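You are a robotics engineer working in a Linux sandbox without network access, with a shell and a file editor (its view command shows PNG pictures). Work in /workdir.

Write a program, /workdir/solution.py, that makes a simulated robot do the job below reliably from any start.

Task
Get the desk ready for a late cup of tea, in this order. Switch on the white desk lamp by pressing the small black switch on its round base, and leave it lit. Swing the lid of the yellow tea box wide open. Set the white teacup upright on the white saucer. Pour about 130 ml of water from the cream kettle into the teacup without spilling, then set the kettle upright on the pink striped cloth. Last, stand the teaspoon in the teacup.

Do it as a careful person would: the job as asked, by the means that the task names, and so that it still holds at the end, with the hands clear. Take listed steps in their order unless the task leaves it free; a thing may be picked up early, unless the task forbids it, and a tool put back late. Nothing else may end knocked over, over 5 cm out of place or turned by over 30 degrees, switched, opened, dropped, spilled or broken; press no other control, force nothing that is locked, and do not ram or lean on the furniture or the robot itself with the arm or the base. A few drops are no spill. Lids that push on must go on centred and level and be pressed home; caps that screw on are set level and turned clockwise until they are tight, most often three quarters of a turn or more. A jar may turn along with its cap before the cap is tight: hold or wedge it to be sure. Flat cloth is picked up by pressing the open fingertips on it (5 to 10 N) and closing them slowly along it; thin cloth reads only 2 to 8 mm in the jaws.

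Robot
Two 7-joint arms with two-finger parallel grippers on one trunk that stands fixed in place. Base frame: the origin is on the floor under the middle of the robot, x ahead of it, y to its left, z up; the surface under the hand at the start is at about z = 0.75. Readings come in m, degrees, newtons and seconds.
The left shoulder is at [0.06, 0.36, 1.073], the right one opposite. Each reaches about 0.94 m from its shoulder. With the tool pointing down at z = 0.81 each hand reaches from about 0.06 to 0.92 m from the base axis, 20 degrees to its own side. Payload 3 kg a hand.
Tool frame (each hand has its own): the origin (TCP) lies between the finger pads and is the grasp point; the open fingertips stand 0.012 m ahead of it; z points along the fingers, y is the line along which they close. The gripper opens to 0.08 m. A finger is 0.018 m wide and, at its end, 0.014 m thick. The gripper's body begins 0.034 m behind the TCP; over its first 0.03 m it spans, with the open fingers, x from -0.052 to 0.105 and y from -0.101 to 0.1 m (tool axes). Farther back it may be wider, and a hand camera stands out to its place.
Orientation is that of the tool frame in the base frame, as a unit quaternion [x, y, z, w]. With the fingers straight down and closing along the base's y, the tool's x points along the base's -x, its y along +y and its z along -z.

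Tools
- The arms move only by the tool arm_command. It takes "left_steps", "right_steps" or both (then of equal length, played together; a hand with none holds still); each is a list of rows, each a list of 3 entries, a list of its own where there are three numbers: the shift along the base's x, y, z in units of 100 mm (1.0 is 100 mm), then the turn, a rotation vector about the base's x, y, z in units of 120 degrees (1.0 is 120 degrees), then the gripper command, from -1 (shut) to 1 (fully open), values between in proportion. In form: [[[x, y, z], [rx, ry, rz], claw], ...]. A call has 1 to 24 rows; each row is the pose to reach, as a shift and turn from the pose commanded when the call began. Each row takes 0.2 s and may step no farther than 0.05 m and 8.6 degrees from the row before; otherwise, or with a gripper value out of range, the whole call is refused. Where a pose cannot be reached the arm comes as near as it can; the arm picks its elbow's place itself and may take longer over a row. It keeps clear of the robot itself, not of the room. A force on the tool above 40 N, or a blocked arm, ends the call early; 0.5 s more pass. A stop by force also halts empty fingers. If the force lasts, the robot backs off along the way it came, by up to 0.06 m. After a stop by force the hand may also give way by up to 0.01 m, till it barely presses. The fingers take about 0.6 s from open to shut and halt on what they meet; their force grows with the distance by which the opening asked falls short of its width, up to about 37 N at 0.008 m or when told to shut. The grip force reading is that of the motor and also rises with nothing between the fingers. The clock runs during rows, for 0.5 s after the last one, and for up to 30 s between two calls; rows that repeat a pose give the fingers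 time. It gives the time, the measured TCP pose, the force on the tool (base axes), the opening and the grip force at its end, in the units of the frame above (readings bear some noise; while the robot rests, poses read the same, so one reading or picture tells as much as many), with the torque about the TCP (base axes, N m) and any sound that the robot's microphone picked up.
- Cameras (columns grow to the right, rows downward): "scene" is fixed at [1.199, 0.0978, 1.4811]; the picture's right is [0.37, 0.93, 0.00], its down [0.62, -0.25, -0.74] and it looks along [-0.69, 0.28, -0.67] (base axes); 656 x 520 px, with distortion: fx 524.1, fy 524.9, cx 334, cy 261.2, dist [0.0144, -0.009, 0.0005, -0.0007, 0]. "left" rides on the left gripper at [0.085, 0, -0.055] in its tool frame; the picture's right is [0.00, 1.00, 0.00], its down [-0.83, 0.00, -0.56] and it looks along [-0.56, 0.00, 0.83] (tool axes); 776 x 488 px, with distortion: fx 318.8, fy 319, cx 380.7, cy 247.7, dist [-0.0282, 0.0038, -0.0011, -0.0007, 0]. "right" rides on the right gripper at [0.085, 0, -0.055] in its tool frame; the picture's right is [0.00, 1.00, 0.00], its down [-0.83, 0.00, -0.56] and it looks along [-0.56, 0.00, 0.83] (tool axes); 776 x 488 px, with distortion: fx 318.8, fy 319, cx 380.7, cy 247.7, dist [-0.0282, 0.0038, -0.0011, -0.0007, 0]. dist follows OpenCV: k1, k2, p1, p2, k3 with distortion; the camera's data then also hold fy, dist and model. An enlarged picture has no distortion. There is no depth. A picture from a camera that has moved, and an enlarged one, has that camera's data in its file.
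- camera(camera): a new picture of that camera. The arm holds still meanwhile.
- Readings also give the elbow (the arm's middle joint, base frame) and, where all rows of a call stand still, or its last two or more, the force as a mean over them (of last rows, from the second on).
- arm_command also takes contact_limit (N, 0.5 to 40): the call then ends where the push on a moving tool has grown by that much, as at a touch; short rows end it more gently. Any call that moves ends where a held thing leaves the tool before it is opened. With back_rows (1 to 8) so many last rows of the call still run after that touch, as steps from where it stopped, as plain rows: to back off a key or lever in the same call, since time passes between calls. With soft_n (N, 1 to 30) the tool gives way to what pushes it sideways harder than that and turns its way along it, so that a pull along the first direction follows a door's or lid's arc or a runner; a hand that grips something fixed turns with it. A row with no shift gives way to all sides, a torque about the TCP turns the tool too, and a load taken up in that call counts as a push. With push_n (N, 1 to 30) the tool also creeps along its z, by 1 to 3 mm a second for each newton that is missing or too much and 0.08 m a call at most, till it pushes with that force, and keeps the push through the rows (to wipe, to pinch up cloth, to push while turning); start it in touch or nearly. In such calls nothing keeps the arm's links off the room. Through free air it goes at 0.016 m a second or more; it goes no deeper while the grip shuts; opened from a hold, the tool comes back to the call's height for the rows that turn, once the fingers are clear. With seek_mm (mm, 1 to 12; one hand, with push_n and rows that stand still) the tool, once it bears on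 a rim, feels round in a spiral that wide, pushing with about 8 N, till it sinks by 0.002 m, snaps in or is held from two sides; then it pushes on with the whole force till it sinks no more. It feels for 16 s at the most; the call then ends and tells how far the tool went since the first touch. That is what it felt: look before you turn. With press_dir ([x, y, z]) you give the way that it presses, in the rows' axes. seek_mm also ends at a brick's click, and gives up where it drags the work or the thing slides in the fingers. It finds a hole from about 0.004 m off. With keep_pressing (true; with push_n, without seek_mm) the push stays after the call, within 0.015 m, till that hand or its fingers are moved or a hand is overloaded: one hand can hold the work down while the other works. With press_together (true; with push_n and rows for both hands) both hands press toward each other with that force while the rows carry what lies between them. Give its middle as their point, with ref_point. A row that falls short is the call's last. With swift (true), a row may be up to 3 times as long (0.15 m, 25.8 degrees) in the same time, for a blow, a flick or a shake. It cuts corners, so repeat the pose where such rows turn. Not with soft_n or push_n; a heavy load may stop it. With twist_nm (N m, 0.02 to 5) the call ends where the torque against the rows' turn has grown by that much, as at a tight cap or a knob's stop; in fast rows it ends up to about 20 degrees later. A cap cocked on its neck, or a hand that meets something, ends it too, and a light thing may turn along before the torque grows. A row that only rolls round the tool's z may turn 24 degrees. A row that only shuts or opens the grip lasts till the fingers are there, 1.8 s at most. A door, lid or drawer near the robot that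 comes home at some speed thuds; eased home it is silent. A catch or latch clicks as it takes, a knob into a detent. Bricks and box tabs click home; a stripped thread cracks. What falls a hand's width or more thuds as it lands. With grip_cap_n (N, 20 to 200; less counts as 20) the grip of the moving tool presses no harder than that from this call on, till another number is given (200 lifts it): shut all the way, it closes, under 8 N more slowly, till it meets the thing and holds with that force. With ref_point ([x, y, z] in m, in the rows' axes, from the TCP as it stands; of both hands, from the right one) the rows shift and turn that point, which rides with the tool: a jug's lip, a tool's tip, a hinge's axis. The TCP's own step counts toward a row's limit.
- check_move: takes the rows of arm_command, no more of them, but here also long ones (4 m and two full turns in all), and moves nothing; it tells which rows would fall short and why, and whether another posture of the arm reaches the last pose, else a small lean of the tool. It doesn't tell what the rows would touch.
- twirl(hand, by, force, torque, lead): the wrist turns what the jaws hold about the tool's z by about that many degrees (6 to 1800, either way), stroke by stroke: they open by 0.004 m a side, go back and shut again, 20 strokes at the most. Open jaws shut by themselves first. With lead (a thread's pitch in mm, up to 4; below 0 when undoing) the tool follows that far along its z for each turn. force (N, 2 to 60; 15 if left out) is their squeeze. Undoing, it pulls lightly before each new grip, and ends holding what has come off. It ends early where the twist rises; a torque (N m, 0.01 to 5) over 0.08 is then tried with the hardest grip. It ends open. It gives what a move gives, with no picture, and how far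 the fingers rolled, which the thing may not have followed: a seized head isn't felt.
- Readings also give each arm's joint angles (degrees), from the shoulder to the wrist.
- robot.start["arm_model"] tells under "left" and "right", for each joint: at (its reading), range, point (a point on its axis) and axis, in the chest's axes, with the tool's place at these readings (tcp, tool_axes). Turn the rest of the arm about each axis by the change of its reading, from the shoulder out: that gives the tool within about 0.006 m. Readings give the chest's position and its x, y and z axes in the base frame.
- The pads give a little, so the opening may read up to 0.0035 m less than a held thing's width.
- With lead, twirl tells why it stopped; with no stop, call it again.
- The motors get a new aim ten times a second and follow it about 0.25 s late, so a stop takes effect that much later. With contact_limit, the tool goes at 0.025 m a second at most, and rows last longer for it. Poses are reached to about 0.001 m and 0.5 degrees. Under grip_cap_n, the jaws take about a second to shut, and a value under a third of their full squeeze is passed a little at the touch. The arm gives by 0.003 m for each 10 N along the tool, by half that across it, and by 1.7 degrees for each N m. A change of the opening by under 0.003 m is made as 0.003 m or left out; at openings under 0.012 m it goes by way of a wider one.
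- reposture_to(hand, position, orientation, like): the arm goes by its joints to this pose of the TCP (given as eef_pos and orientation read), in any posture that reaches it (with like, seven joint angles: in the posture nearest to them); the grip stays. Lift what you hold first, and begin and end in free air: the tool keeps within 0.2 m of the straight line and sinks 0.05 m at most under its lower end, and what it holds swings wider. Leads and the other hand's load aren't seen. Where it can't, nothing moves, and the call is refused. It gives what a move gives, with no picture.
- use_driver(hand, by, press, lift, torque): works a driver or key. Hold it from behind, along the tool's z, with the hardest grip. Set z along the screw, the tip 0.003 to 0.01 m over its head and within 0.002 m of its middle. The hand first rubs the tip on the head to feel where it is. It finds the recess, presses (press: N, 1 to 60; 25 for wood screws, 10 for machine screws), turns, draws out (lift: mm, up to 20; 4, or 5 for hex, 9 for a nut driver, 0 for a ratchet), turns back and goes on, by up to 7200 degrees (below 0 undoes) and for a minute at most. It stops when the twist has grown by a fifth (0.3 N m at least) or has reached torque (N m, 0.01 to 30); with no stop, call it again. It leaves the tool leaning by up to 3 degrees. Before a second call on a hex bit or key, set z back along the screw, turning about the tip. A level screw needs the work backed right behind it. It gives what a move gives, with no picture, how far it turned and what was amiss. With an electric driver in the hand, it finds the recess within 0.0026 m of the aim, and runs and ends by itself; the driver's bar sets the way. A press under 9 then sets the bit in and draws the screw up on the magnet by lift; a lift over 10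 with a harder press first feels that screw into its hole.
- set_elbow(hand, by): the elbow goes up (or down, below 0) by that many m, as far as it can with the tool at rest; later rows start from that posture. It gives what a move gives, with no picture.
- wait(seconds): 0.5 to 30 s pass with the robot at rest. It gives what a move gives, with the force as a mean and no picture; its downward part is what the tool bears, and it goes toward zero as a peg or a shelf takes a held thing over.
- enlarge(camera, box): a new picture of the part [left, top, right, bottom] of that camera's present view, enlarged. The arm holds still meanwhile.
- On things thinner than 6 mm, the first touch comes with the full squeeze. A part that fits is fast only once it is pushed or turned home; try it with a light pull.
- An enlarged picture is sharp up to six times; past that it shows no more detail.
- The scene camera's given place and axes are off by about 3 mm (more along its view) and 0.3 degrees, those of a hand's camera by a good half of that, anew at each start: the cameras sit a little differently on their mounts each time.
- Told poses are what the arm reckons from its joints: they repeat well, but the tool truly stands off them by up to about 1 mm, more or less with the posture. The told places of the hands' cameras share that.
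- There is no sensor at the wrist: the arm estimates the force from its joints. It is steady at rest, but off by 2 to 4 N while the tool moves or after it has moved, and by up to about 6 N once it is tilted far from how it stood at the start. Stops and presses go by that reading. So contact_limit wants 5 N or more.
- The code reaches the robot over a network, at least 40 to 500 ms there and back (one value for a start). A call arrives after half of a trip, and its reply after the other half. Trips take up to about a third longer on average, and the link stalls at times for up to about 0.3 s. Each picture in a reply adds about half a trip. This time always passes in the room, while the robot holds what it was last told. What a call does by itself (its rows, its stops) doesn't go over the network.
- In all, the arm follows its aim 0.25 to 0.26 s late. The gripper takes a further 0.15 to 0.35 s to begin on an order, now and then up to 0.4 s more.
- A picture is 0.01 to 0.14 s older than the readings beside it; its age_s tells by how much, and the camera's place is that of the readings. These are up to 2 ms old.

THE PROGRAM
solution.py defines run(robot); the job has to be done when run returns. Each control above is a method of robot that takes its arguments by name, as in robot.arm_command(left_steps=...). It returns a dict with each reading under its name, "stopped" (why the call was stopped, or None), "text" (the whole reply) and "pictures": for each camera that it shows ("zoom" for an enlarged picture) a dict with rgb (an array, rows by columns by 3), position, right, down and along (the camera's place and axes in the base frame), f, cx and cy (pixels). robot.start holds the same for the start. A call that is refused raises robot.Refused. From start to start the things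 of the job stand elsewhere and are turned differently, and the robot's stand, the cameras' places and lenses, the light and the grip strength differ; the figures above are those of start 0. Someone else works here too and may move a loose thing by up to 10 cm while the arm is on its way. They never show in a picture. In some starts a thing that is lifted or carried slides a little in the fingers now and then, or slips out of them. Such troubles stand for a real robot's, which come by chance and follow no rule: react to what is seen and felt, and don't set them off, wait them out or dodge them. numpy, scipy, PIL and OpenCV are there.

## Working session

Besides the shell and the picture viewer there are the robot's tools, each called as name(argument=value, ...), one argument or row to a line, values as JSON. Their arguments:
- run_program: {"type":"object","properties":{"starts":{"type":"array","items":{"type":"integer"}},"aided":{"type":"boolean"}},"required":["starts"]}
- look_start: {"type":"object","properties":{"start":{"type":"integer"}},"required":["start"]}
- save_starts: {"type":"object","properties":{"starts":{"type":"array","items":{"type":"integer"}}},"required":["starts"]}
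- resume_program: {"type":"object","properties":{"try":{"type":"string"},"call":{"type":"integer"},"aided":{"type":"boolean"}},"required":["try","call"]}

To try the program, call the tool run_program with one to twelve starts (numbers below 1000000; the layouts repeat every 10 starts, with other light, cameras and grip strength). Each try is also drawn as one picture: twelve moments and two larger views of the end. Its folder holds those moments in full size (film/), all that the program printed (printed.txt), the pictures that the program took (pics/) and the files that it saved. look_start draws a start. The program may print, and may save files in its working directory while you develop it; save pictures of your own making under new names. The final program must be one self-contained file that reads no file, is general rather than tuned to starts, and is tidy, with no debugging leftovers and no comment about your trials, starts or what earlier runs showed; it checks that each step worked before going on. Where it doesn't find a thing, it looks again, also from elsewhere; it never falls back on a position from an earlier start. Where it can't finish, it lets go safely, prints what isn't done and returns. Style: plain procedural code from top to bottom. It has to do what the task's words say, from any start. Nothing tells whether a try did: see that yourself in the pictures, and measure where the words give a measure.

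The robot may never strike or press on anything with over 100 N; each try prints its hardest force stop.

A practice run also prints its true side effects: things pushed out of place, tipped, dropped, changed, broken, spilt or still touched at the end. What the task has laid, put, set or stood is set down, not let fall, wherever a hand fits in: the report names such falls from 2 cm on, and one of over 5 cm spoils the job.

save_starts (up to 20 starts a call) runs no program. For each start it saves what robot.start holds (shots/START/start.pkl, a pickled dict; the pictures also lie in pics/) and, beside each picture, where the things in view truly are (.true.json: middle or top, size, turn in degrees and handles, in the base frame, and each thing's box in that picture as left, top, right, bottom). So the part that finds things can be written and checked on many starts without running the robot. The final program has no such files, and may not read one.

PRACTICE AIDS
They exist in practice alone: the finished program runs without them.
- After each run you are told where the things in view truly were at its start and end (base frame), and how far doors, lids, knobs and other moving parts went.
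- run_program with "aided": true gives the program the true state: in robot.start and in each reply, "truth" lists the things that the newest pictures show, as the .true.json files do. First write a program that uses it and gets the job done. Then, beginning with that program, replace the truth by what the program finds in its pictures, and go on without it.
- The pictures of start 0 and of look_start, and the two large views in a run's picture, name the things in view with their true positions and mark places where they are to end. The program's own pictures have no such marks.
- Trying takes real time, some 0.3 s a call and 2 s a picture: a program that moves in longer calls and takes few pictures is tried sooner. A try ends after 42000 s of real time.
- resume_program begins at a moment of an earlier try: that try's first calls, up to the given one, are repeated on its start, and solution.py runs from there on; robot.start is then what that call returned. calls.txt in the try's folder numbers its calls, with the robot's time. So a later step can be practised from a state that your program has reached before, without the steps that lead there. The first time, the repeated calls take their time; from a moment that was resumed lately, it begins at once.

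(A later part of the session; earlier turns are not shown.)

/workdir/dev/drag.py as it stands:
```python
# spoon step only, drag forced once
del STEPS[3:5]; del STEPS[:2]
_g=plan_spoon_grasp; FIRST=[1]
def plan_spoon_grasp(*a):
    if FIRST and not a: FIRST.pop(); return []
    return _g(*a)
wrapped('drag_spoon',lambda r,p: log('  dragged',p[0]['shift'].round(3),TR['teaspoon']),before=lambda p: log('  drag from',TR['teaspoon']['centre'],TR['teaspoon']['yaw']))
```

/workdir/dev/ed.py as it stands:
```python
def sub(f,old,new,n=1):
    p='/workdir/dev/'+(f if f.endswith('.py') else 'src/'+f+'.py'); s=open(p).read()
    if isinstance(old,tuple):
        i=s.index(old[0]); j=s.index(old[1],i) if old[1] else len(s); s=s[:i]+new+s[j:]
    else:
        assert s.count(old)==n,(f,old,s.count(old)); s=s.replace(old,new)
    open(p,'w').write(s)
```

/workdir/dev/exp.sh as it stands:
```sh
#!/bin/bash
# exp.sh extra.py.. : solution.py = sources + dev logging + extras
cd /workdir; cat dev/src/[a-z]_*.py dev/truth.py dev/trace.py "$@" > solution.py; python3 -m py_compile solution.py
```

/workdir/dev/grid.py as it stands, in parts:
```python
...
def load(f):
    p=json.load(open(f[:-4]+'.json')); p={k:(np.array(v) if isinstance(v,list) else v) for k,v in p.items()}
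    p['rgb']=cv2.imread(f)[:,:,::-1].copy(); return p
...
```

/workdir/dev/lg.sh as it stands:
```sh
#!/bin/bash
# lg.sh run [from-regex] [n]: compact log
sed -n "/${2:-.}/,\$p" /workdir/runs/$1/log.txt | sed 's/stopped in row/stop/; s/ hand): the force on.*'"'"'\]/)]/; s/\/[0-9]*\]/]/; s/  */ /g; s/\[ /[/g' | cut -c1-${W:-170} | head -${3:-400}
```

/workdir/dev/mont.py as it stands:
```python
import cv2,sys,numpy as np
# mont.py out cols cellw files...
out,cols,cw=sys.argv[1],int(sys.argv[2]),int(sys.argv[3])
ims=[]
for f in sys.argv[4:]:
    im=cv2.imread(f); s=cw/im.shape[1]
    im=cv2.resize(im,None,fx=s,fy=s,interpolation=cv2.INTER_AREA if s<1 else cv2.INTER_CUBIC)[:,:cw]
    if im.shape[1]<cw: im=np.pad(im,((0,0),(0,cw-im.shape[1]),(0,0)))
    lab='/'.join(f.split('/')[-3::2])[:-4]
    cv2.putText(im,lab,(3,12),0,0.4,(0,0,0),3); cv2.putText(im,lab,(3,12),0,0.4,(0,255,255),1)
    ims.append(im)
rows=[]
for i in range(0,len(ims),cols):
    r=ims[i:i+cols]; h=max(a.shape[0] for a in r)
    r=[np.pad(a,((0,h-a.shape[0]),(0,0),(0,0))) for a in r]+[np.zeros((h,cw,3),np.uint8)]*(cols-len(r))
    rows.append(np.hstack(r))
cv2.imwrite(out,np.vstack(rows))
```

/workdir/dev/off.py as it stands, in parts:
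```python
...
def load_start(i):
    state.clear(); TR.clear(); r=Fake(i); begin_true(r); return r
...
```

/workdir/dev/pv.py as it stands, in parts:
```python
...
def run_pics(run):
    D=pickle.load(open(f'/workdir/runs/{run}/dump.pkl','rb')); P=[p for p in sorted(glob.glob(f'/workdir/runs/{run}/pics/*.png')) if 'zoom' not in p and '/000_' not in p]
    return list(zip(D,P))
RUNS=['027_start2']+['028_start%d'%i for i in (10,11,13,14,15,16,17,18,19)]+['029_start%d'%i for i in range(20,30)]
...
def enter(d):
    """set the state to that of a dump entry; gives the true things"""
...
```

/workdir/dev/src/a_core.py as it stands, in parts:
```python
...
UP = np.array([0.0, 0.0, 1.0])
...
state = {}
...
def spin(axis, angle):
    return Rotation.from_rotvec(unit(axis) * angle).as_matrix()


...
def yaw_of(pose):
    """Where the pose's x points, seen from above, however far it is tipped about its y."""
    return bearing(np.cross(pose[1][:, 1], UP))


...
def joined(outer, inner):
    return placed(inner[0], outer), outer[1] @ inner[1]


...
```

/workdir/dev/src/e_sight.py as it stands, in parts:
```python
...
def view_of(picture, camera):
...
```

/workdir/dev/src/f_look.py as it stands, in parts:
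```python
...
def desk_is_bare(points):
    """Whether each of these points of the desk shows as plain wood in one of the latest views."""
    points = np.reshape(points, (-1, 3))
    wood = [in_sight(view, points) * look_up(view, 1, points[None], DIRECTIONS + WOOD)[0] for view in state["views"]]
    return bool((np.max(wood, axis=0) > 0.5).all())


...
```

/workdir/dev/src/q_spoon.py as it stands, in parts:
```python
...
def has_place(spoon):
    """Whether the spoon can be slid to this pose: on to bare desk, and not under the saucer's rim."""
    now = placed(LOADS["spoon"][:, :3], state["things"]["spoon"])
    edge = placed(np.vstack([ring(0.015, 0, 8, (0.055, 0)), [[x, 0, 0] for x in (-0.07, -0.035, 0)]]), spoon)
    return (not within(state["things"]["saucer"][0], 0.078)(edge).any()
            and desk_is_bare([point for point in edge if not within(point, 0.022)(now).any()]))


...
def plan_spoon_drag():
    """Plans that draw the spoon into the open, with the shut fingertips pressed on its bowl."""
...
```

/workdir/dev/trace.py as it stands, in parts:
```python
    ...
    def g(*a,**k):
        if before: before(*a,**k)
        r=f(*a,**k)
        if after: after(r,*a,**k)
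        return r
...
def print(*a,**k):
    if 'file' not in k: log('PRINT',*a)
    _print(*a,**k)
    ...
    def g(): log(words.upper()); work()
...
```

run_program(
  starts=[60,62,67,69],
  aided=true,
)

```text
start 60: the program crashed; ended at 115 s after 45 calls; force stops 0; side effects: none; picture: runs/042_start60/film.png
truly, at the start (base frame, m): desk lamp switch middle [0.749, 0.585, 0.772], slid to -0.0 (shut 0.0, open 0.002); tea box lid middle [0.544, 0.445, 0.8], turned to -0.0 degrees (shut 0.0, open 115.0); teacup middle [0.436, 0.391, 0.781], turned 140.0 degrees; saucer middle [0.608, 0.269, 0.76], turned -45.0 degrees; kettle middle [0.373, 0.168, 0.848], turned 121.0 degrees; dish cloth middle [0.643, 0.007, 0.753], its own corners [[0.535, 0.008, 0.751], [0.539, 0.003, 0.753], [0.542, 0.006, 0.754], [0.543, 0.011, 0.756]], 27% lying open; teaspoon middle [0.778, 0.176, 0.757], turned 59.0 degrees; kettle lid middle [0.387, 0.144, 0.949], turned to -0.0 degrees (shut 0.0, open 82.0); kettle switch middle [0.444, 0.238, 0.772], turned to -0.0 degrees (shut 0.0, open 14.0); tea box middle [0.544, 0.446, 0.774], turned -45.0 degrees; desk lamp middle [0.686, 0.644, 0.978], turned -100.0 degrees
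truly, at the end (base frame, m): desk lamp switch middle [0.749, 0.585, 0.772], slid to -0.0 (shut 0.0, open 0.002); tea box lid middle [0.544, 0.445, 0.8], turned to -0.0 degrees (shut 0.0, open 115.0); teacup middle [0.601, 0.276, 0.787], turned 138.0 degrees; saucer middle [0.608, 0.269, 0.76], turned -45.0 degrees; kettle middle [0.373, 0.168, 0.848], turned 121.0 degrees; dish cloth middle [0.643, 0.007, 0.753], its own corners [[0.535, 0.008, 0.751], [0.539, 0.003, 0.753], [0.542, 0.006, 0.754], [0.543, 0.011, 0.756]], 27% lying open; teaspoon middle [0.778, 0.176, 0.757], turned 59.0 degrees
truly, parts that move: desk lamp switch slides from 0 (shut) to 2 (open) mm: -0 at the start, -0 to -0 on the way, -0 at the end; tea box lid turns from 0 (shut) to 115 (open) degrees: -0 at the start, -0 to -0 on the way, -0 at the end; kettle lid turns from 0 (shut) to 82 (open) degrees: -0 at the start, -0 to -0 on the way, -0 at the end; kettle switch turns from 0 (shut) to 14 (open) degrees: -0 at the start, -0 to -0 on the way, -0 at the end; scale power key slides from 0 (shut) to 2 (open) mm: -0 at the start, -0 to -0 on the way, -0 at the end; left desk drawer slides from 0 (shut) to 320 (open) mm: 0 at the start, 0 to 0 on the way, 0 at the end; scale tare key slides from 0 (shut) to 2 (open) mm: -0 at the start, -0 to -0 on the way, -0 at the end
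Traceback (most recent call last):
  File "solution.py", line 2233, in run
    _run(robot)
    ~~~~^^^^^^^
  File "solution.py", line 2123, in run
    work()
    ~~~~^^
  File "solution.py", line 2221, in g
    def g(): log(words.upper()); work()
                                 ~~~~^^
  File "solution.py", line 2045, in stand_spoon_in_cup
    drags = [] if any(plan["ease"] > 0.12 for plan in plan_spoon_grasp()) else plan_spoon_drag()
                                                                               ~~~~~~~~~~~~~~~^^
  File "solution.py", line 2014, in plan_spoon_drag
    if all(has_place((spoon[0] + part * shift, spoon[1])) for part in (0.5, 1)):
       ~~~^^^^^^^^^^^^^^^^^^^^^^^^^^^^^^^^^^^^^^^^^^^^^^^^^^^^^^^^^^^^^^^^^^^^^
  File "solution.py", line 2014, in <genexpr>
    if all(has_place((spoon[0] + part * shift, spoon[1])) for part in (0.5, 1)):
           ~~~~~~~~~^^^^^^^^^^^^^^^^^^^^^^^^^^^^^^^^^^^^^
  File "solution.py", line 1947, in has_place
    and desk_is_bare([point for point in edge if not within(point, 0.022)(now).any()]))
        ~~~~~~~~~~~~^^^^^^^^^^^^^^^^^^^^^^^^^^^^^^^^^^^^^^^^^^^^^^^^^^^^^^^^^^^^^^^^^^
  File "solution.py", line 1140, in desk_is_bare
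    wood = [in_sight(view, points) * look_up(view, 1, points[None], DIRECTIONS + WOOD)[0] for view in state["views"]]
                                     ~~~~~~~^^^^^^^^^^^^^^^^^^^^^^^^^^^^^^^^^^^^^^^^^^
  File "solution.py", line 767, in look_up
    return (cv2.remap(maps.reshape(-1, maps.shape[2]), spots.astype(np.float32), None, cv2.INTER_LINEAR) - 128.0) / 127
            ~~~~~~~~~^^^^^^^^^^^^^^^^^^^^^^^^^^^^^^^^^^^^^^^^^^^^^^^^^^^^^^^^^^^^^^^^^^^^^^^^^^^^^^^^^^^
cv2.error: OpenCV(4.12.0) /io/opencv/modules/imgproc/src/imgwarp.cpp:1703: error: (-215:Assertion failed) !_map1.empty() in function 'remap'

start 62: the program crashed; ended at 113 s after 45 calls; force stops 0; side effects: none; picture: runs/042_start62/film.png
truly, at the start (base frame, m): desk lamp switch middle [0.893, -0.166, 0.772], slid to -0.0 (shut 0.0, open 0.002); tea box lid middle [0.649, -0.12, 0.8], turned to -0.0 degrees (shut 0.0, open 115.0); teacup middle [0.485, -0.103, 0.781], turned 21.0 degrees; saucer middle [0.57, -0.29, 0.76], turned -90.0 degrees; kettle middle [0.391, -0.29, 0.848], turned 0.0 degrees; dish cloth middle [0.41, -0.5, 0.753], its own corners [[0.334, -0.423, 0.751], [0.333, -0.43, 0.753], [0.337, -0.429, 0.754], [0.341, -0.426, 0.756]], 27% lying open; teaspoon middle [0.6, -0.44, 0.757], turned 90.0 degrees; kettle lid middle [0.363, -0.289, 0.949], turned to -0.0 degrees (shut 0.0, open 82.0); kettle switch middle [0.415, -0.387, 0.772], turned to -0.0 degrees (shut 0.0, open 14.0); scale power key middle [0.588, -0.554, 0.766], slid to -0.0 (shut 0.0, open 0.002); scale tare key middle [0.573, -0.665, 0.766], slid to -0.0 (shut 0.0, open 0.002); desk scale middle [0.656, -0.62, 0.759], turned -98.0 degrees; wallet middle [0.775, -0.45, 0.759],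 turned -78.0 degrees; game console middle [0.74, -0.31, 0.767], turned -90.0 degrees
truly, at the end (base frame, m): desk lamp switch middle [0.893, -0.166, 0.772], slid to -0.0 (shut 0.0, open 0.002); tea box lid middle [0.649, -0.12, 0.8], turned to -0.0 degrees (shut 0.0, open 115.0); teacup middle [0.582, -0.284, 0.787], turned 17.0 degrees; saucer middle [0.57, -0.29, 0.76], turned -90.0 degrees; kettle middle [0.391, -0.29, 0.848], turned 0.0 degrees; dish cloth middle [0.41, -0.5, 0.753], its own corners [[0.334, -0.423, 0.751], [0.333, -0.43, 0.753], [0.337, -0.429, 0.754], [0.341, -0.426, 0.756]], 27% lying open; teaspoon middle [0.6, -0.44, 0.757], turned 90.0 degrees
truly, parts that move: desk lamp switch slides from 0 (shut) to 2 (open) mm: -0 at the start, -0 to -0 on the way, -0 at the end; tea box lid turns from 0 (shut) to 115 (open) degrees: -0 at the start, -0 to -0 on the way, -0 at the end; kettle lid turns from 0 (shut) to 82 (open) degrees: -0 at the start, -0 to -0 on the way, -0 at the end; kettle switch turns from 0 (shut) to 14 (open) degrees: -0 at the start, -0 to -0 on the way, -0 at the end; scale power key slides from 0 (shut) to 2 (open) mm: -0 at the start, -0 to -0 on the way, -0 at the end; scale tare key slides from 0 (shut) to 2 (open) mm: -0 at the start, -0 to -0 on the way, -0 at the end
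Traceback (most recent call last):
  File "solution.py", line 2233, in run
    _run(robot)
    ~~~~^^^^^^^
  File "solution.py", line 2123, in run
    work()
    ~~~~^^
  File "solution.py", line 2221, in g
    def g(): log(words.upper()); work()
                                 ~~~~^^
  File "solution.py", line 2045, in stand_spoon_in_cup
    drags = [] if any(plan["ease"] > 0.12 for plan in plan_spoon_grasp()) else plan_spoon_drag()
                                                                               ~~~~~~~~~~~~~~~^^
  File "solution.py", line 2014, in plan_spoon_drag
    if all(has_place((spoon[0] + part * shift, spoon[1])) for part in (0.5, 1)):
       ~~~^^^^^^^^^^^^^^^^^^^^^^^^^^^^^^^^^^^^^^^^^^^^^^^^^^^^^^^^^^^^^^^^^^^^^
  File "solution.py", line 2014, in <genexpr>
    if all(has_place((spoon[0] + part * shift, spoon[1])) for part in (0.5, 1)):
           ~~~~~~~~~^^^^^^^^^^^^^^^^^^^^^^^^^^^^^^^^^^^^^
  File "solution.py", line 1947, in has_place
    and desk_is_bare([point for point in edge if not within(point, 0.022)(now).any()]))
        ~~~~~~~~~~~~^^^^^^^^^^^^^^^^^^^^^^^^^^^^^^^^^^^^^^^^^^^^^^^^^^^^^^^^^^^^^^^^^^
  File "solution.py", line 1140, in desk_is_bare
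    wood = [in_sight(view, points) * look_up(view, 1, points[None], DIRECTIONS + WOOD)[0] for view in state["views"]]
                                     ~~~~~~~^^^^^^^^^^^^^^^^^^^^^^^^^^^^^^^^^^^^^^^^^^
  File "solution.py", line 767, in look_up
    return (cv2.remap(maps.reshape(-1, maps.shape[2]), spots.astype(np.float32), None, cv2.INTER_LINEAR) - 128.0) / 127
            ~~~~~~~~~^^^^^^^^^^^^^^^^^^^^^^^^^^^^^^^^^^^^^^^^^^^^^^^^^^^^^^^^^^^^^^^^^^^^^^^^^^^^^^^^^^^
cv2.error: OpenCV(4.12.0) /io/opencv/modules/imgproc/src/imgwarp.cpp:1703: error: (-215:Assertion failed) !_map1.empty() in function 'remap'

start 67: the program crashed; ended at 114 s after 48 calls; force stops 0; side effects: none; picture: runs/042_start67/film.png
truly, at the start (base frame, m): desk lamp switch middle [0.893, -0.166, 0.772], slid to -0.0 (shut 0.0, open 0.002); tea box lid middle [0.649, -0.12, 0.8], turned to -0.0 degrees (shut 0.0, open 115.0); teacup middle [0.382, -0.112, 0.781], turned -133.0 degrees; saucer middle [0.593, -0.262, 0.76], turned -180.0 degrees; kettle middle [0.323, -0.332, 0.848], turned 179.0 degrees; dish cloth middle [0.41, -0.5, 0.753], its own corners [[0.334, -0.423, 0.751], [0.333, -0.43, 0.753], [0.337, -0.429, 0.754], [0.341, -0.426, 0.756]], 27% lying open; teaspoon middle [0.568, -0.475, 0.757], turned 168.0 degrees; kettle lid middle [0.351, -0.332, 0.949], turned to -0.0 degrees (shut 0.0, open 82.0); tea box middle [0.65, -0.12, 0.774], turned -90.0 degrees; kettle switch middle [0.3, -0.235, 0.772], turned to -0.0 degrees (shut 0.0, open 14.0); desk lamp middle [0.89, -0.081, 0.978], turned -145.0 degrees; scale power key middle [0.588, -0.554, 0.766], slid to -0.0 (shut 0.0, open 0.002)
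truly, at the end (base frame, m): desk lamp switch middle [0.893, -0.166, 0.772], slid to -0.0 (shut 0.0, open 0.002); tea box lid middle [0.649, -0.12, 0.8], turned to -0.0 degrees (shut 0.0, open 115.0); teacup middle [0.594, -0.27, 0.787], turned -93.0 degrees; saucer middle [0.593, -0.262, 0.76], turned -180.0 degrees; kettle middle [0.323, -0.332, 0.848], turned 179.0 degrees; dish cloth middle [0.41, -0.5, 0.753], its own corners [[0.334, -0.423, 0.751], [0.333, -0.43, 0.753], [0.337, -0.429, 0.754], [0.341, -0.426, 0.756]], 27% lying open; teaspoon middle [0.568, -0.475, 0.757], turned 168.0 degrees; kettle lid middle [0.351, -0.332, 0.949], turned to -0.0 degrees (shut 0.0, open 82.0)
truly, parts that move: desk lamp switch slides from 0 (shut) to 2 (open) mm: -0 at the start, -0 to -0 on the way, -0 at the end; tea box lid turns from 0 (shut) to 115 (open) degrees: -0 at the start, -0 to -0 on the way, -0 at the end; kettle lid turns from 0 (shut) to 82 (open) degrees: -0 at the start, -0 to -0 on the way, -0 at the end; kettle switch turns from 0 (shut) to 14 (open) degrees: -0 at the start, -0 to -0 on the way, -0 at the end; scale power key slides from 0 (shut) to 2 (open) mm: -0 at the start, -0 to -0 on the way, -0 at the end; scale tare key slides from 0 (shut) to 2 (open) mm: -0 at the start, -0 to -0 on the way, -0 at the end
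Traceback (most recent call last):
  File "solution.py", line 2233, in run
    _run(robot)
    ~~~~^^^^^^^
  File "solution.py", line 2123, in run
    work()
    ~~~~^^
  File "solution.py", line 2221, in g
    def g(): log(words.upper()); work()
                                 ~~~~^^
  File "solution.py", line 2045, in stand_spoon_in_cup
    drags = [] if any(plan["ease"] > 0.12 for plan in plan_spoon_grasp()) else plan_spoon_drag()
                                                                               ~~~~~~~~~~~~~~~^^
  File "solution.py", line 2014, in plan_spoon_drag
    if all(has_place((spoon[0] + part * shift, spoon[1])) for part in (0.5, 1)):
       ~~~^^^^^^^^^^^^^^^^^^^^^^^^^^^^^^^^^^^^^^^^^^^^^^^^^^^^^^^^^^^^^^^^^^^^^
  File "solution.py", line 2014, in <genexpr>
    if all(has_place((spoon[0] + part * shift, spoon[1])) for part in (0.5, 1)):
           ~~~~~~~~~^^^^^^^^^^^^^^^^^^^^^^^^^^^^^^^^^^^^^
  File "solution.py", line 1947, in has_place
    and desk_is_bare([point for point in edge if not within(point, 0.022)(now).any()]))
        ~~~~~~~~~~~~^^^^^^^^^^^^^^^^^^^^^^^^^^^^^^^^^^^^^^^^^^^^^^^^^^^^^^^^^^^^^^^^^^
  File "solution.py", line 1140, in desk_is_bare
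    wood = [in_sight(view, points) * look_up(view, 1, points[None], DIRECTIONS + WOOD)[0] for view in state["views"]]
                                     ~~~~~~~^^^^^^^^^^^^^^^^^^^^^^^^^^^^^^^^^^^^^^^^^^
  File "solution.py", line 767, in look_up
    return (cv2.remap(maps.reshape(-1, maps.shape[2]), spots.astype(np.float32), None, cv2.INTER_LINEAR) - 128.0) / 127
            ~~~~~~~~~^^^^^^^^^^^^^^^^^^^^^^^^^^^^^^^^^^^^^^^^^^^^^^^^^^^^^^^^^^^^^^^^^^^^^^^^^^^^^^^^^^^
cv2.error: OpenCV(4.12.0) /io/opencv/modules/imgproc/src/imgwarp.cpp:1703: error: (-215:Assertion failed) !_map1.empty() in function 'remap'

start 69: the program crashed; ended at 122 s after 46 calls; force stops 0; side effects: none; picture: runs/042_start69/film.png
truly, at the start (base frame, m): desk lamp switch middle [0.893, -0.166, 0.772], slid to -0.0 (shut 0.0, open 0.002); tea box lid middle [0.649, -0.12, 0.8], turned to -0.0 degrees (shut 0.0, open 115.0); teacup middle [0.39, -0.129, 0.781], turned -96.0 degrees; saucer middle [0.57, -0.29, 0.76], turned -90.0 degrees; kettle middle [0.391, -0.29, 0.848], turned 0.0 degrees; dish cloth middle [0.41, -0.5, 0.753], its own corners [[0.334, -0.423, 0.751], [0.333, -0.43, 0.753], [0.337, -0.429, 0.754], [0.341, -0.426, 0.756]], 27% lying open; teaspoon middle [0.59, -0.411, 0.757], turned -5.0 degrees; kettle lid middle [0.363, -0.289, 0.949], turned to -0.0 degrees (shut 0.0, open 82.0); tea box middle [0.65, -0.12, 0.774], turned -90.0 degrees; kettle switch middle [0.415, -0.387, 0.772], turned to -0.0 degrees (shut 0.0, open 14.0); scale power key middle [0.588, -0.554, 0.766], slid to -0.0 (shut 0.0, open 0.002); desk lamp middle [0.89, -0.081, 0.978], turned -145.0 degrees; scale tare key middle [0.573, -0.665, 0.766], slid to -0.0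 (shut 0.0, open 0.002)
truly, at the end (base frame, m): desk lamp switch middle [0.893, -0.166, 0.772], slid to -0.0 (shut 0.0, open 0.002); tea box lid middle [0.649, -0.12, 0.8], turned to -0.0 degrees (shut 0.0, open 115.0); teacup middle [0.573, -0.301, 0.787], turned -90.0 degrees; saucer middle [0.57, -0.29, 0.76], turned -90.0 degrees; kettle middle [0.391, -0.29, 0.848], turned 0.0 degrees; dish cloth middle [0.41, -0.5, 0.753], its own corners [[0.334, -0.423, 0.751], [0.333, -0.43, 0.753], [0.337, -0.429, 0.754], [0.341, -0.426, 0.756]], 27% lying open; teaspoon middle [0.59, -0.411, 0.757], turned -5.0 degrees
truly, parts that move: desk lamp switch slides from 0 (shut) to 2 (open) mm: -0 at the start, -0 to -0 on the way, -0 at the end; tea box lid turns from 0 (shut) to 115 (open) degrees: -0 at the start, -0 to -0 on the way, -0 at the end; kettle lid turns from 0 (shut) to 82 (open) degrees: -0 at the start, -0 to -0 on the way, -0 at the end; kettle switch turns from 0 (shut) to 14 (open) degrees: -0 at the start, -0 to -0 on the way, -0 at the end; scale power key slides from 0 (shut) to 2 (open) mm: -0 at the start, -0 to -0 on the way, -0 at the end; scale tare key slides from 0 (shut) to 2 (open) mm: -0 at the start, -0 to -0 on the way, -0 at the end
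Traceback (most recent call last):
  File "solution.py", line 2233, in run
    _run(robot)
    ~~~~^^^^^^^
  File "solution.py", line 2123, in run
    work()
    ~~~~^^
  File "solution.py", line 2221, in g
    def g(): log(words.upper()); work()
                                 ~~~~^^
  File "solution.py", line 2045, in stand_spoon_in_cup
    drags = [] if any(plan["ease"] > 0.12 for plan in plan_spoon_grasp()) else plan_spoon_drag()
                                                                               ~~~~~~~~~~~~~~~^^
  File "solution.py", line 2014, in plan_spoon_drag
    if all(has_place((spoon[0] + part * shift, spoon[1])) for part in (0.5, 1)):
       ~~~^^^^^^^^^^^^^^^^^^^^^^^^^^^^^^^^^^^^^^^^^^^^^^^^^^^^^^^^^^^^^^^^^^^^^
  File "solution.py", line 2014, in <genexpr>
    if all(has_place((spoon[0] + part * shift, spoon[1])) for part in (0.5, 1)):
           ~~~~~~~~~^^^^^^^^^^^^^^^^^^^^^^^^^^^^^^^^^^^^^
  File "solution.py", line 1947, in has_place
    and desk_is_bare([point for point in edge if not within(point, 0.022)(now).any()]))
        ~~~~~~~~~~~~^^^^^^^^^^^^^^^^^^^^^^^^^^^^^^^^^^^^^^^^^^^^^^^^^^^^^^^^^^^^^^^^^^
  File "solution.py", line 1140, in desk_is_bare
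    wood = [in_sight(view, points) * look_up(view, 1, points[None], DIRECTIONS + WOOD)[0] for view in state["views"]]
                                     ~~~~~~~^^^^^^^^^^^^^^^^^^^^^^^^^^^^^^^^^^^^^^^^^^
  File "solution.py", line 767, in look_up
    return (cv2.remap(maps.reshape(-1, maps.shape[2]), spots.astype(np.float32), None, cv2.INTER_LINEAR) - 128.0) / 127
            ~~~~~~~~~^^^^^^^^^^^^^^^^^^^^^^^^^^^^^^^^^^^^^^^^^^^^^^^^^^^^^^^^^^^^^^^^^^^^^^^^^^^^^^^^^^^
cv2.error: OpenCV(4.12.0) /io/opencv/modules/imgproc/src/imgwarp.cpp:1703: error: (-215:Assertion failed) !_map1.empty() in function 'remap'
```

```bash
cd /workdir && python3 - <<'E'
exec(open('dev/ed.py').read())
sub('f_look','''    points = np.reshape(points, (-1, 3))
    wood''','''    if len(points) == 0:
        return True
    points = np.array(points)
    wood''')
E
cat > /tmp/t4.py <<'E'
exec(open('/workdir/dev/pv.py').read())
load_start(2)
for run in RUNS:
    R=run_pics(run); k=[i for i,(d,p) in enumerate(R) if d['cam']=='scene' and d['tag'].startswith('survey') and d['truth']['teaspoon'].get('tilt',0)<5 and not any(a['holds'] for a in d['arms'].values())][-1]
    load_start(int(run[-2:])%10); enter(R[k][0]); state['views']=[view_of(load(p),d['cam']) for d,p in R[k:k+3]]
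    P=plan_spoon_drag(); G=plan_spoon_grasp()
    print(run,[(p['hand'],p['shift'].round(3).tolist(),round(p['ease'],2),round(p['cost'],2)) for p in P[:1]],sorted({round(np.degrees(yaw_of(g['nudge']))) for g in G}),[has_place(joined(state['things']['spoon'],(np.array([-.024,0,0])-spin(UP,s)@[-.024,0,0],spin(UP,s)))) for s in np.radians([20,-20,36,-36])])
E
RUNS='0[34][29]' python3 /tmp/t4.py | grep -v 032; bash dev/exp.sh dev/drag.py
```

```text
039_start50 [('left', [0.027, -0.022, 0.0], np.float64(0.8), np.float64(0.08))] [-20, 0, 20] [True, True, True, True]
039_start51 [('right', [0.018, -0.03, 0.0], np.float64(1.0), np.float64(0.06))] [-20, 0] [True, True, True, True]
039_start52 [('right', [0.054, -0.045, 0.0], np.float64(0.34), np.float64(0.06))] [-20, 0, 20] [True, True, True, True]
039_start53 [('right', [0.066, -0.024, 0.0], np.float64(1.0), np.float64(0.1))] [-20, 0, 20] [True, True, True, True]
039_start54 [('right', [0.033, -0.012, 0.0], np.float64(1.0), np.float64(0.06))] [-20, 0] [True, True, True, True]
039_start55 [('left', [0.018, -0.03, 0.0], np.float64(0.91), np.float64(0.31))] [-20, 0] [True, True, True, True]
039_start56 [('right', [0.027, -0.022, 0.0], np.float64(1.0), np.float64(0.06))] [0] [True, True, True, True]
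039_start57 [] [-20, 0] [True, True, True, True]
039_start58 [('right', [0.033, -0.012, 0.0], np.float64(0.42), np.float64(0.19))] [0] [False, True, False, True]
039_start59 [('right', [0.035, -0.061, 0.0], np.float64(1.0), np.float64(0.14))] [-20] [True, True, True, True]
042_start60 [('left', [-0.006, -0.034, 0.0], np.float64(1.0), np.float64(0.07))] [-36, -20, 0] [True, True, True, True]
042_start62 [('right', [0.006, -0.034, 0.0], np.float64(0.47), np.float64(0.09))] [0] [True, True, True, True]
042_start67 [('right', [-0.006, -0.034, 0.0], np.float64(0.81), np.float64(0.11))] [0] [True, True, True, True]
042_start69 [('right', [-0.012, -0.069, 0.0], np.float64(1.0), np.float64(0.07))] [-20] [True, True, True, True]
```

run_program(
  starts=[60,62,69],
  aided=true,
)

```text
start 60: the program ran to its end; ended at 356 s after 190 calls; force stops 0; side effects: none; picture: runs/043_start60/film.png
truly, at the start (base frame, m): desk lamp switch middle [0.749, 0.585, 0.772], slid to -0.0 (shut 0.0, open 0.002); tea box lid middle [0.544, 0.445, 0.8], turned to -0.0 degrees (shut 0.0, open 115.0); teacup middle [0.436, 0.391, 0.781], turned 140.0 degrees; saucer middle [0.608, 0.269, 0.76], turned -45.0 degrees; kettle middle [0.373, 0.168, 0.848], turned 121.0 degrees; dish cloth middle [0.643, 0.007, 0.753], its own corners [[0.535, 0.008, 0.751], [0.539, 0.003, 0.753], [0.542, 0.006, 0.754], [0.543, 0.011, 0.756]], 27% lying open; teaspoon middle [0.778, 0.176, 0.757], turned 59.0 degrees; kettle lid middle [0.387, 0.144, 0.949], turned to -0.0 degrees (shut 0.0, open 82.0); kettle switch middle [0.444, 0.238, 0.772], turned to -0.0 degrees (shut 0.0, open 14.0); tea box middle [0.544, 0.446, 0.774], turned -45.0 degrees; desk lamp middle [0.686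, 0.644, 0.978], turned -100.0 degrees
truly, at the end (base frame, m): desk lamp switch middle [0.749, 0.585, 0.772], slid to -0.0 (shut 0.0, open 0.002); tea box lid middle [0.544, 0.445, 0.8], turned to -0.0 degrees (shut 0.0, open 115.0); teacup middle [0.604, 0.277, 0.787], turned 136.0 degrees; saucer middle [0.608, 0.269, 0.76], turned -45.0 degrees; kettle middle [0.373, 0.168, 0.848], turned 121.0 degrees; dish cloth middle [0.643, 0.007, 0.753], its own corners [[0.535, 0.008, 0.751], [0.539, 0.003, 0.753], [0.542, 0.006, 0.754], [0.543, 0.011, 0.756]], 27% lying open; teaspoon middle [0.773, 0.142, 0.757], turned 59.0 degrees
truly, parts that move: desk lamp switch slides from 0 (shut) to 2 (open) mm: -0 at the start, -0 to -0 on the way, -0 at the end; tea box lid turns from 0 (shut) to 115 (open) degrees: -0 at the start, -0 to -0 on the way, -0 at the end; kettle lid turns from 0 (shut) to 82 (open) degrees: -0 at the start, -0 to -0 on the way, -0 at the end; kettle switch turns from 0 (shut) to 14 (open) degrees: -0 at the start, -0 to -0 on the way, -0 at the end; left desk drawer slides from 0 (shut) to 320 (open) mm: 0 at the start, 0 to 0 on the way, 0 at the end; scale power key slides from 0 (shut) to 2 (open) mm: -0 at the start, -0 to -0 on the way, -0 at the end; scale tare key slides from 0 (shut) to 2 (open) mm: -0 at the start, -0 to -0 on the way, -0 at the end
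Trouble while trying to stand the spoon in the cup: the fingers missed the spoon.
Trouble while trying to stand the spoon in the cup: the fingers missed the spoon.
Trouble while trying to stand the spoon in the cup: the fingers missed the spoon.
Trouble while trying to stand the spoon in the cup: the fingers missed the spoon.
Not done: stand the spoon in the cup.

start 62: the program ran to its end; ended at 233 s after 109 calls; force stops 0; side effects: none; picture: runs/043_start62/film.png
truly, at the start (base frame, m): desk lamp switch middle [0.893, -0.166, 0.772], slid to -0.0 (shut 0.0, open 0.002); tea box lid middle [0.649, -0.12, 0.8], turned to -0.0 degrees (shut 0.0, open 115.0); teacup middle [0.485, -0.103, 0.781], turned 21.0 degrees; saucer middle [0.57, -0.29, 0.76], turned -90.0 degrees; kettle middle [0.391, -0.29, 0.848], turned 0.0 degrees; dish cloth middle [0.41, -0.5, 0.753], its own corners [[0.334, -0.423, 0.751], [0.333, -0.43, 0.753], [0.337, -0.429, 0.754], [0.341, -0.426, 0.756]], 27% lying open; teaspoon middle [0.6, -0.44, 0.757], turned 90.0 degrees; kettle lid middle [0.363, -0.289, 0.949], turned to -0.0 degrees (shut 0.0, open 82.0); kettle switch middle [0.415, -0.387, 0.772], turned to -0.0 degrees (shut 0.0, open 14.0); scale power key middle [0.588, -0.554, 0.766], slid to -0.0 (shut 0.0, open 0.002); scale tare key middle [0.573, -0.665, 0.766], slid to -0.0 (shut 0.0, open 0.002); desk scale middle [0.656, -0.62, 0.759], turned -98.0 degrees; wallet middle [0.775, -0.45, 0.759], turned -78.0 degrees; game console middle [0.74, -0.31, 0.767], turned -90.0 degrees
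truly, at the end (base frame, m): desk lamp switch middle [0.893, -0.166, 0.772], slid to -0.0 (shut 0.0, open 0.002); tea box lid middle [0.649, -0.12, 0.8], turned to -0.0 degrees (shut 0.0, open 115.0); teacup middle [0.583, -0.286, 0.787], turned 21.0 degrees; saucer middle [0.57, -0.29, 0.76], turned -90.0 degrees; kettle middle [0.391, -0.29, 0.848], turned 0.0 degrees; dish cloth middle [0.41, -0.5, 0.753], its own corners [[0.334, -0.423, 0.751], [0.333, -0.43, 0.753], [0.337, -0.429, 0.754], [0.341, -0.426, 0.756]], 27% lying open; teaspoon middle [0.542, -0.303, 0.811], turned 23.0 degrees
truly, parts that move: desk lamp switch slides from 0 (shut) to 2 (open) mm: -0 at the start, -0 to -0 on the way, -0 at the end; tea box lid turns from 0 (shut) to 115 (open) degrees: -0 at the start, -0 to -0 on the way, -0 at the end; kettle lid turns from 0 (shut) to 82 (open) degrees: -0 at the start, -0 to -0 on the way, -0 at the end; kettle switch turns from 0 (shut) to 14 (open) degrees: -0 at the start, -0 to -0 on the way, -0 at the end; scale power key slides from 0 (shut) to 2 (open) mm: -0 at the start, -0 to -0 on the way, -0 at the end; scale tare key slides from 0 (shut) to 2 (open) mm: -0 at the start, -0 to -0 on the way, -0 at the end
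The desk is ready; the cup holds about 0 ml.

start 69: the program ran to its end; ended at 237 s after 103 calls; force stops 0; side effects: none; picture: runs/043_start69/film.png
truly, at the start (base frame, m): desk lamp switch middle [0.893, -0.166, 0.772], slid to -0.0 (shut 0.0, open 0.002); tea box lid middle [0.649, -0.12, 0.8], turned to -0.0 degrees (shut 0.0, open 115.0); teacup middle [0.39, -0.129, 0.781], turned -96.0 degrees; saucer middle [0.57, -0.29, 0.76], turned -90.0 degrees; kettle middle [0.391, -0.29, 0.848], turned 0.0 degrees; dish cloth middle [0.41, -0.5, 0.753], its own corners [[0.334, -0.423, 0.751], [0.333, -0.43, 0.753], [0.337, -0.429, 0.754], [0.341, -0.426, 0.756]], 27% lying open; teaspoon middle [0.59, -0.411, 0.757], turned -5.0 degrees; kettle lid middle [0.363, -0.289, 0.949], turned to -0.0 degrees (shut 0.0, open 82.0); tea box middle [0.65, -0.12, 0.774], turned -90.0 degrees; kettle switch middle [0.415, -0.387, 0.772], turned to -0.0 degrees (shut 0.0, open 14.0); scale power key middle [0.588, -0.554, 0.766], slid to -0.0 (shut 0.0, open 0.002); desk lamp middle [0.89, -0.081, 0.978], turned -145.0 degrees; scale tare key middle [0.573, -0.665, 0.766], slid to -0.0 (shut 0.0, open 0.002)
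truly, at the end (base frame, m): desk lamp switch middle [0.893, -0.166, 0.772], slid to -0.0 (shut 0.0, open 0.002); tea box lid middle [0.649, -0.12, 0.8], turned to -0.0 degrees (shut 0.0, open 115.0); teacup middle [0.572, -0.301, 0.787], turned -93.0 degrees; saucer middle [0.57, -0.29, 0.76], turned -90.0 degrees; kettle middle [0.391, -0.29, 0.848], turned 0.0 degrees; dish cloth middle [0.41, -0.5, 0.753], its own corners [[0.334, -0.423, 0.751], [0.333, -0.43, 0.753], [0.337, -0.429, 0.754], [0.341, -0.426, 0.756]], 27% lying open; teaspoon middle [0.547, -0.308, 0.81], turned 37.0 degrees
truly, parts that move: desk lamp switch slides from 0 (shut) to 2 (open) mm: -0 at the start, -0 to -0 on the way, -0 at the end; tea box lid turns from 0 (shut) to 115 (open) degrees: -0 at the start, -0 to -0 on the way, -0 at the end; kettle lid turns from 0 (shut) to 82 (open) degrees: -0 at the start, -0 to -0 on the way, -0 at the end; kettle switch turns from 0 (shut) to 14 (open) degrees: -0 at the start, -0 to -0 on the way, -0 at the end; scale power key slides from 0 (shut) to 2 (open) mm: -0 at the start, -0 to -0 on the way, -0 at the end; scale tare key slides from 0 (shut) to 2 (open) mm: -0 at the start, -0 to -0 on the way, -0 at the end
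The desk is ready; the cup holds about 0 ml.
```

```bash
cd /workdir; for s in 60 62 69; do bash dev/lg.sh 043_start$s "STAND THE" | grep -v zoom; done
```

```text
[102] STAND THE SPOON IN THE CUP
[102] drag from [0.778, 0.176, 0.757] 59.0
[102] plan get at the spoon left ease 1.00 cost 0.08
[122] close spoon [1 1 0] m 1.20 s 0.98
[130] drag_spoon ['stop 13 (left)] F [1.2 -0.6 2.1] off [0. 0. 12.]
[136] close spoon [0 0 0] m 1.10 s 0.97
[142] dragged [-0.006 -0.034 0. ] {'name': 'teaspoon', 'centre': [0.773, 0.142, 0.757], 'size': [0.14, 0.029, 0.014], 'yaw': 59.0, 'tilt': 5, 'foot_top_z': [0.749, 0.765]
[142] plan get at the spoon left ease 1.00 cost 0.37 nudge 0
[166] close spoon [1 0 0] m 1.00 s 1.00
[169] close spoon [1 0 0] m 1.26 s 1.00
[173] grasp ['stop 9 (left)] F [1.7 0.7 1.6] off [-0. -3. 20.]
[178] PRINT Trouble while trying to stand the spoon in the cup: the fingers missed the spoon.
[191] STAND THE SPOON IN THE CUP
[191] plan get at the spoon left ease 1.00 cost 0.42 nudge 0
[224] close spoon [0 0 0] m 0.98 s 1.00
[226] close spoon [0 0 0] m 1.20 s 1.00
[230] grasp ['stop 9 (left)] F [2.1 -2. 1.2] off [-2. -3. 20.]
[235] PRINT Trouble while trying to stand the spoon in the cup: the fingers missed the spoon.
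[246] STAND THE SPOON IN THE CUP
[246] plan get at the spoon left ease 1.00 cost 0.48 nudge 0
[278] close spoon [0 0 0] m 0.97 s 1.00
[281] close spoon [-1 -2 0] m 1.08 s 0.95
[284] grasp ['stop 8 (left)] F [0.8 -0.9 4.9] off [1. 1. 20.]
[289] PRINT Trouble while trying to stand the spoon in the cup: the fingers missed the spoon.
[299] STAND THE SPOON IN THE CUP
[299] plan get at the spoon left ease 1.00 cost 0.46 nudge 0
[330] close spoon [1 0 1] m 0.94 s 0.99
[333] close spoon [1 -1 1] m 0.95 s 0.99
[337] grasp ['stop 9 (left)] F [0.2 -0.3 1.9] off [-2. -5. 19.]
[342] PRINT Trouble while trying to stand the spoon in the cup: the fingers missed the spoon.
[352] PRINT Not done: stand the spoon in the cup.
[352] FINAL ml 0
[100] STAND THE SPOON IN THE CUP
[100] drag from [0.6, -0.44, 0.757] 90.0
[100] plan get at the spoon right ease 0.39 cost 0.09
[119] close spoon [-1 0 0] m 1.37 s 0.99
[126] drag_spoon ['stop 12 (right)] F [0.8 -0.6 0.9] off [0. 0. 13.]
[133] close spoon [0 0 0] m 1.21 s 0.99
[139] dragged [0.066 -0.024 0. ] {'name': 'teaspoon', 'centre': [0.666, -0.464, 0.757], 'size': [0.14, 0.029, 0.014], 'yaw': 90.0, 'tilt': 5, 'foot_top_z': [0.749, 0.765]
[139] plan get at the spoon right ease 0.51 cost 0.52 nudge 0
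[159] close spoon [-1 0 -1] m 1.14 s 1.00
[163] close spoon [-1 -1 -1] m 1.02 s 1.00
[171] grasp ['stop 2 (right)] F [0.5 -0.9 0.7] off [1. -1. 4.]
[174] grasped spoon w 0.0067
[176] locate cup thorough False [1 1 1] m 0.43 s 0.65
[197] SEEK cup True
[197] plan bring the spoon to the cup right ease 0.58 cost 0.32
[222] spoon stands True 44
[228] PRINT The desk is ready; the cup holds about 0 ml.
[228] FINAL ml 0
[111] STAND THE SPOON IN THE CUP
[111] drag from [0.59, -0.411, 0.757] -5.0
[111] plan get at the spoon right ease 1.00 cost 0.07
[133] close spoon [0 -1 0] m 0.87 s 1.00
[140] drag_spoon ['stop 13 (right)] F [-1.7 -0.3 1.8] off [1. 0. 13.]
[148] close spoon [0 -1 0] m 0.87 s 1.00
[154] dragged [-0.012 -0.069 0. ] {'name': 'teaspoon', 'centre': [0.576, -0.482, 0.757], 'size': [0.14, 0.029, 0.014], 'yaw': -2.0, 'tilt': 0, 'foot_top_z': [0.75, 0.764]
[154] plan get at the spoon right ease 0.80 cost 0.55 nudge 0
[176] close spoon [-2 0 -1] m 1.04 s 1.00
[180] close spoon [-2 0 -1] m 1.04 s 1.00
[187] grasp ['stop 24 (right)] F [-0.7 0.4 -0.2] off [-0. 0. 5.]
[190] grasped spoon w 0.0067
[192] plan bring the spoon to the cup right ease 0.80 cost 0.46
[225] spoon stands True 43
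[231] locate spoon True [480 250 98] m 0.69 s 0.97
[231] PRINT The desk is ready; the cup holds about 0 ml.
[231] FINAL ml 0
```

```bash
cd /workdir && cat > /tmp/t5.py <<'E'
exec(open('/workdir/dev/pv.py').read())
R=run_pics('043_start60'); P=[p for d,p in R if d['tag']=='look_closely spoon']; print(P)
os.system('python3 /workdir/dev/mont.py view/a.png 2 776 '+' '.join([P[0],P[2],P[3],P[5]]))
E
python3 /tmp/t5.py
```

```text
['/workdir/runs/043_start60/pics/061_left.png', '/workdir/runs/043_start60/pics/068_left.png', '/workdir/runs/043_start60/pics/088_left.png', '/workdir/runs/043_start60/pics/090_left.png', '/workdir/runs/043_start60/pics/129_left.png', '/workdir/runs/043_start60/pics/131_left.png', '/workdir/runs/043_start60/pics/167_left.png', '/workdir/runs/043_start60/pics/169_left.png', '/workdir/runs/043_start60/pics/202_left.png', '/workdir/runs/043_start60/pics/205_left.png']
```

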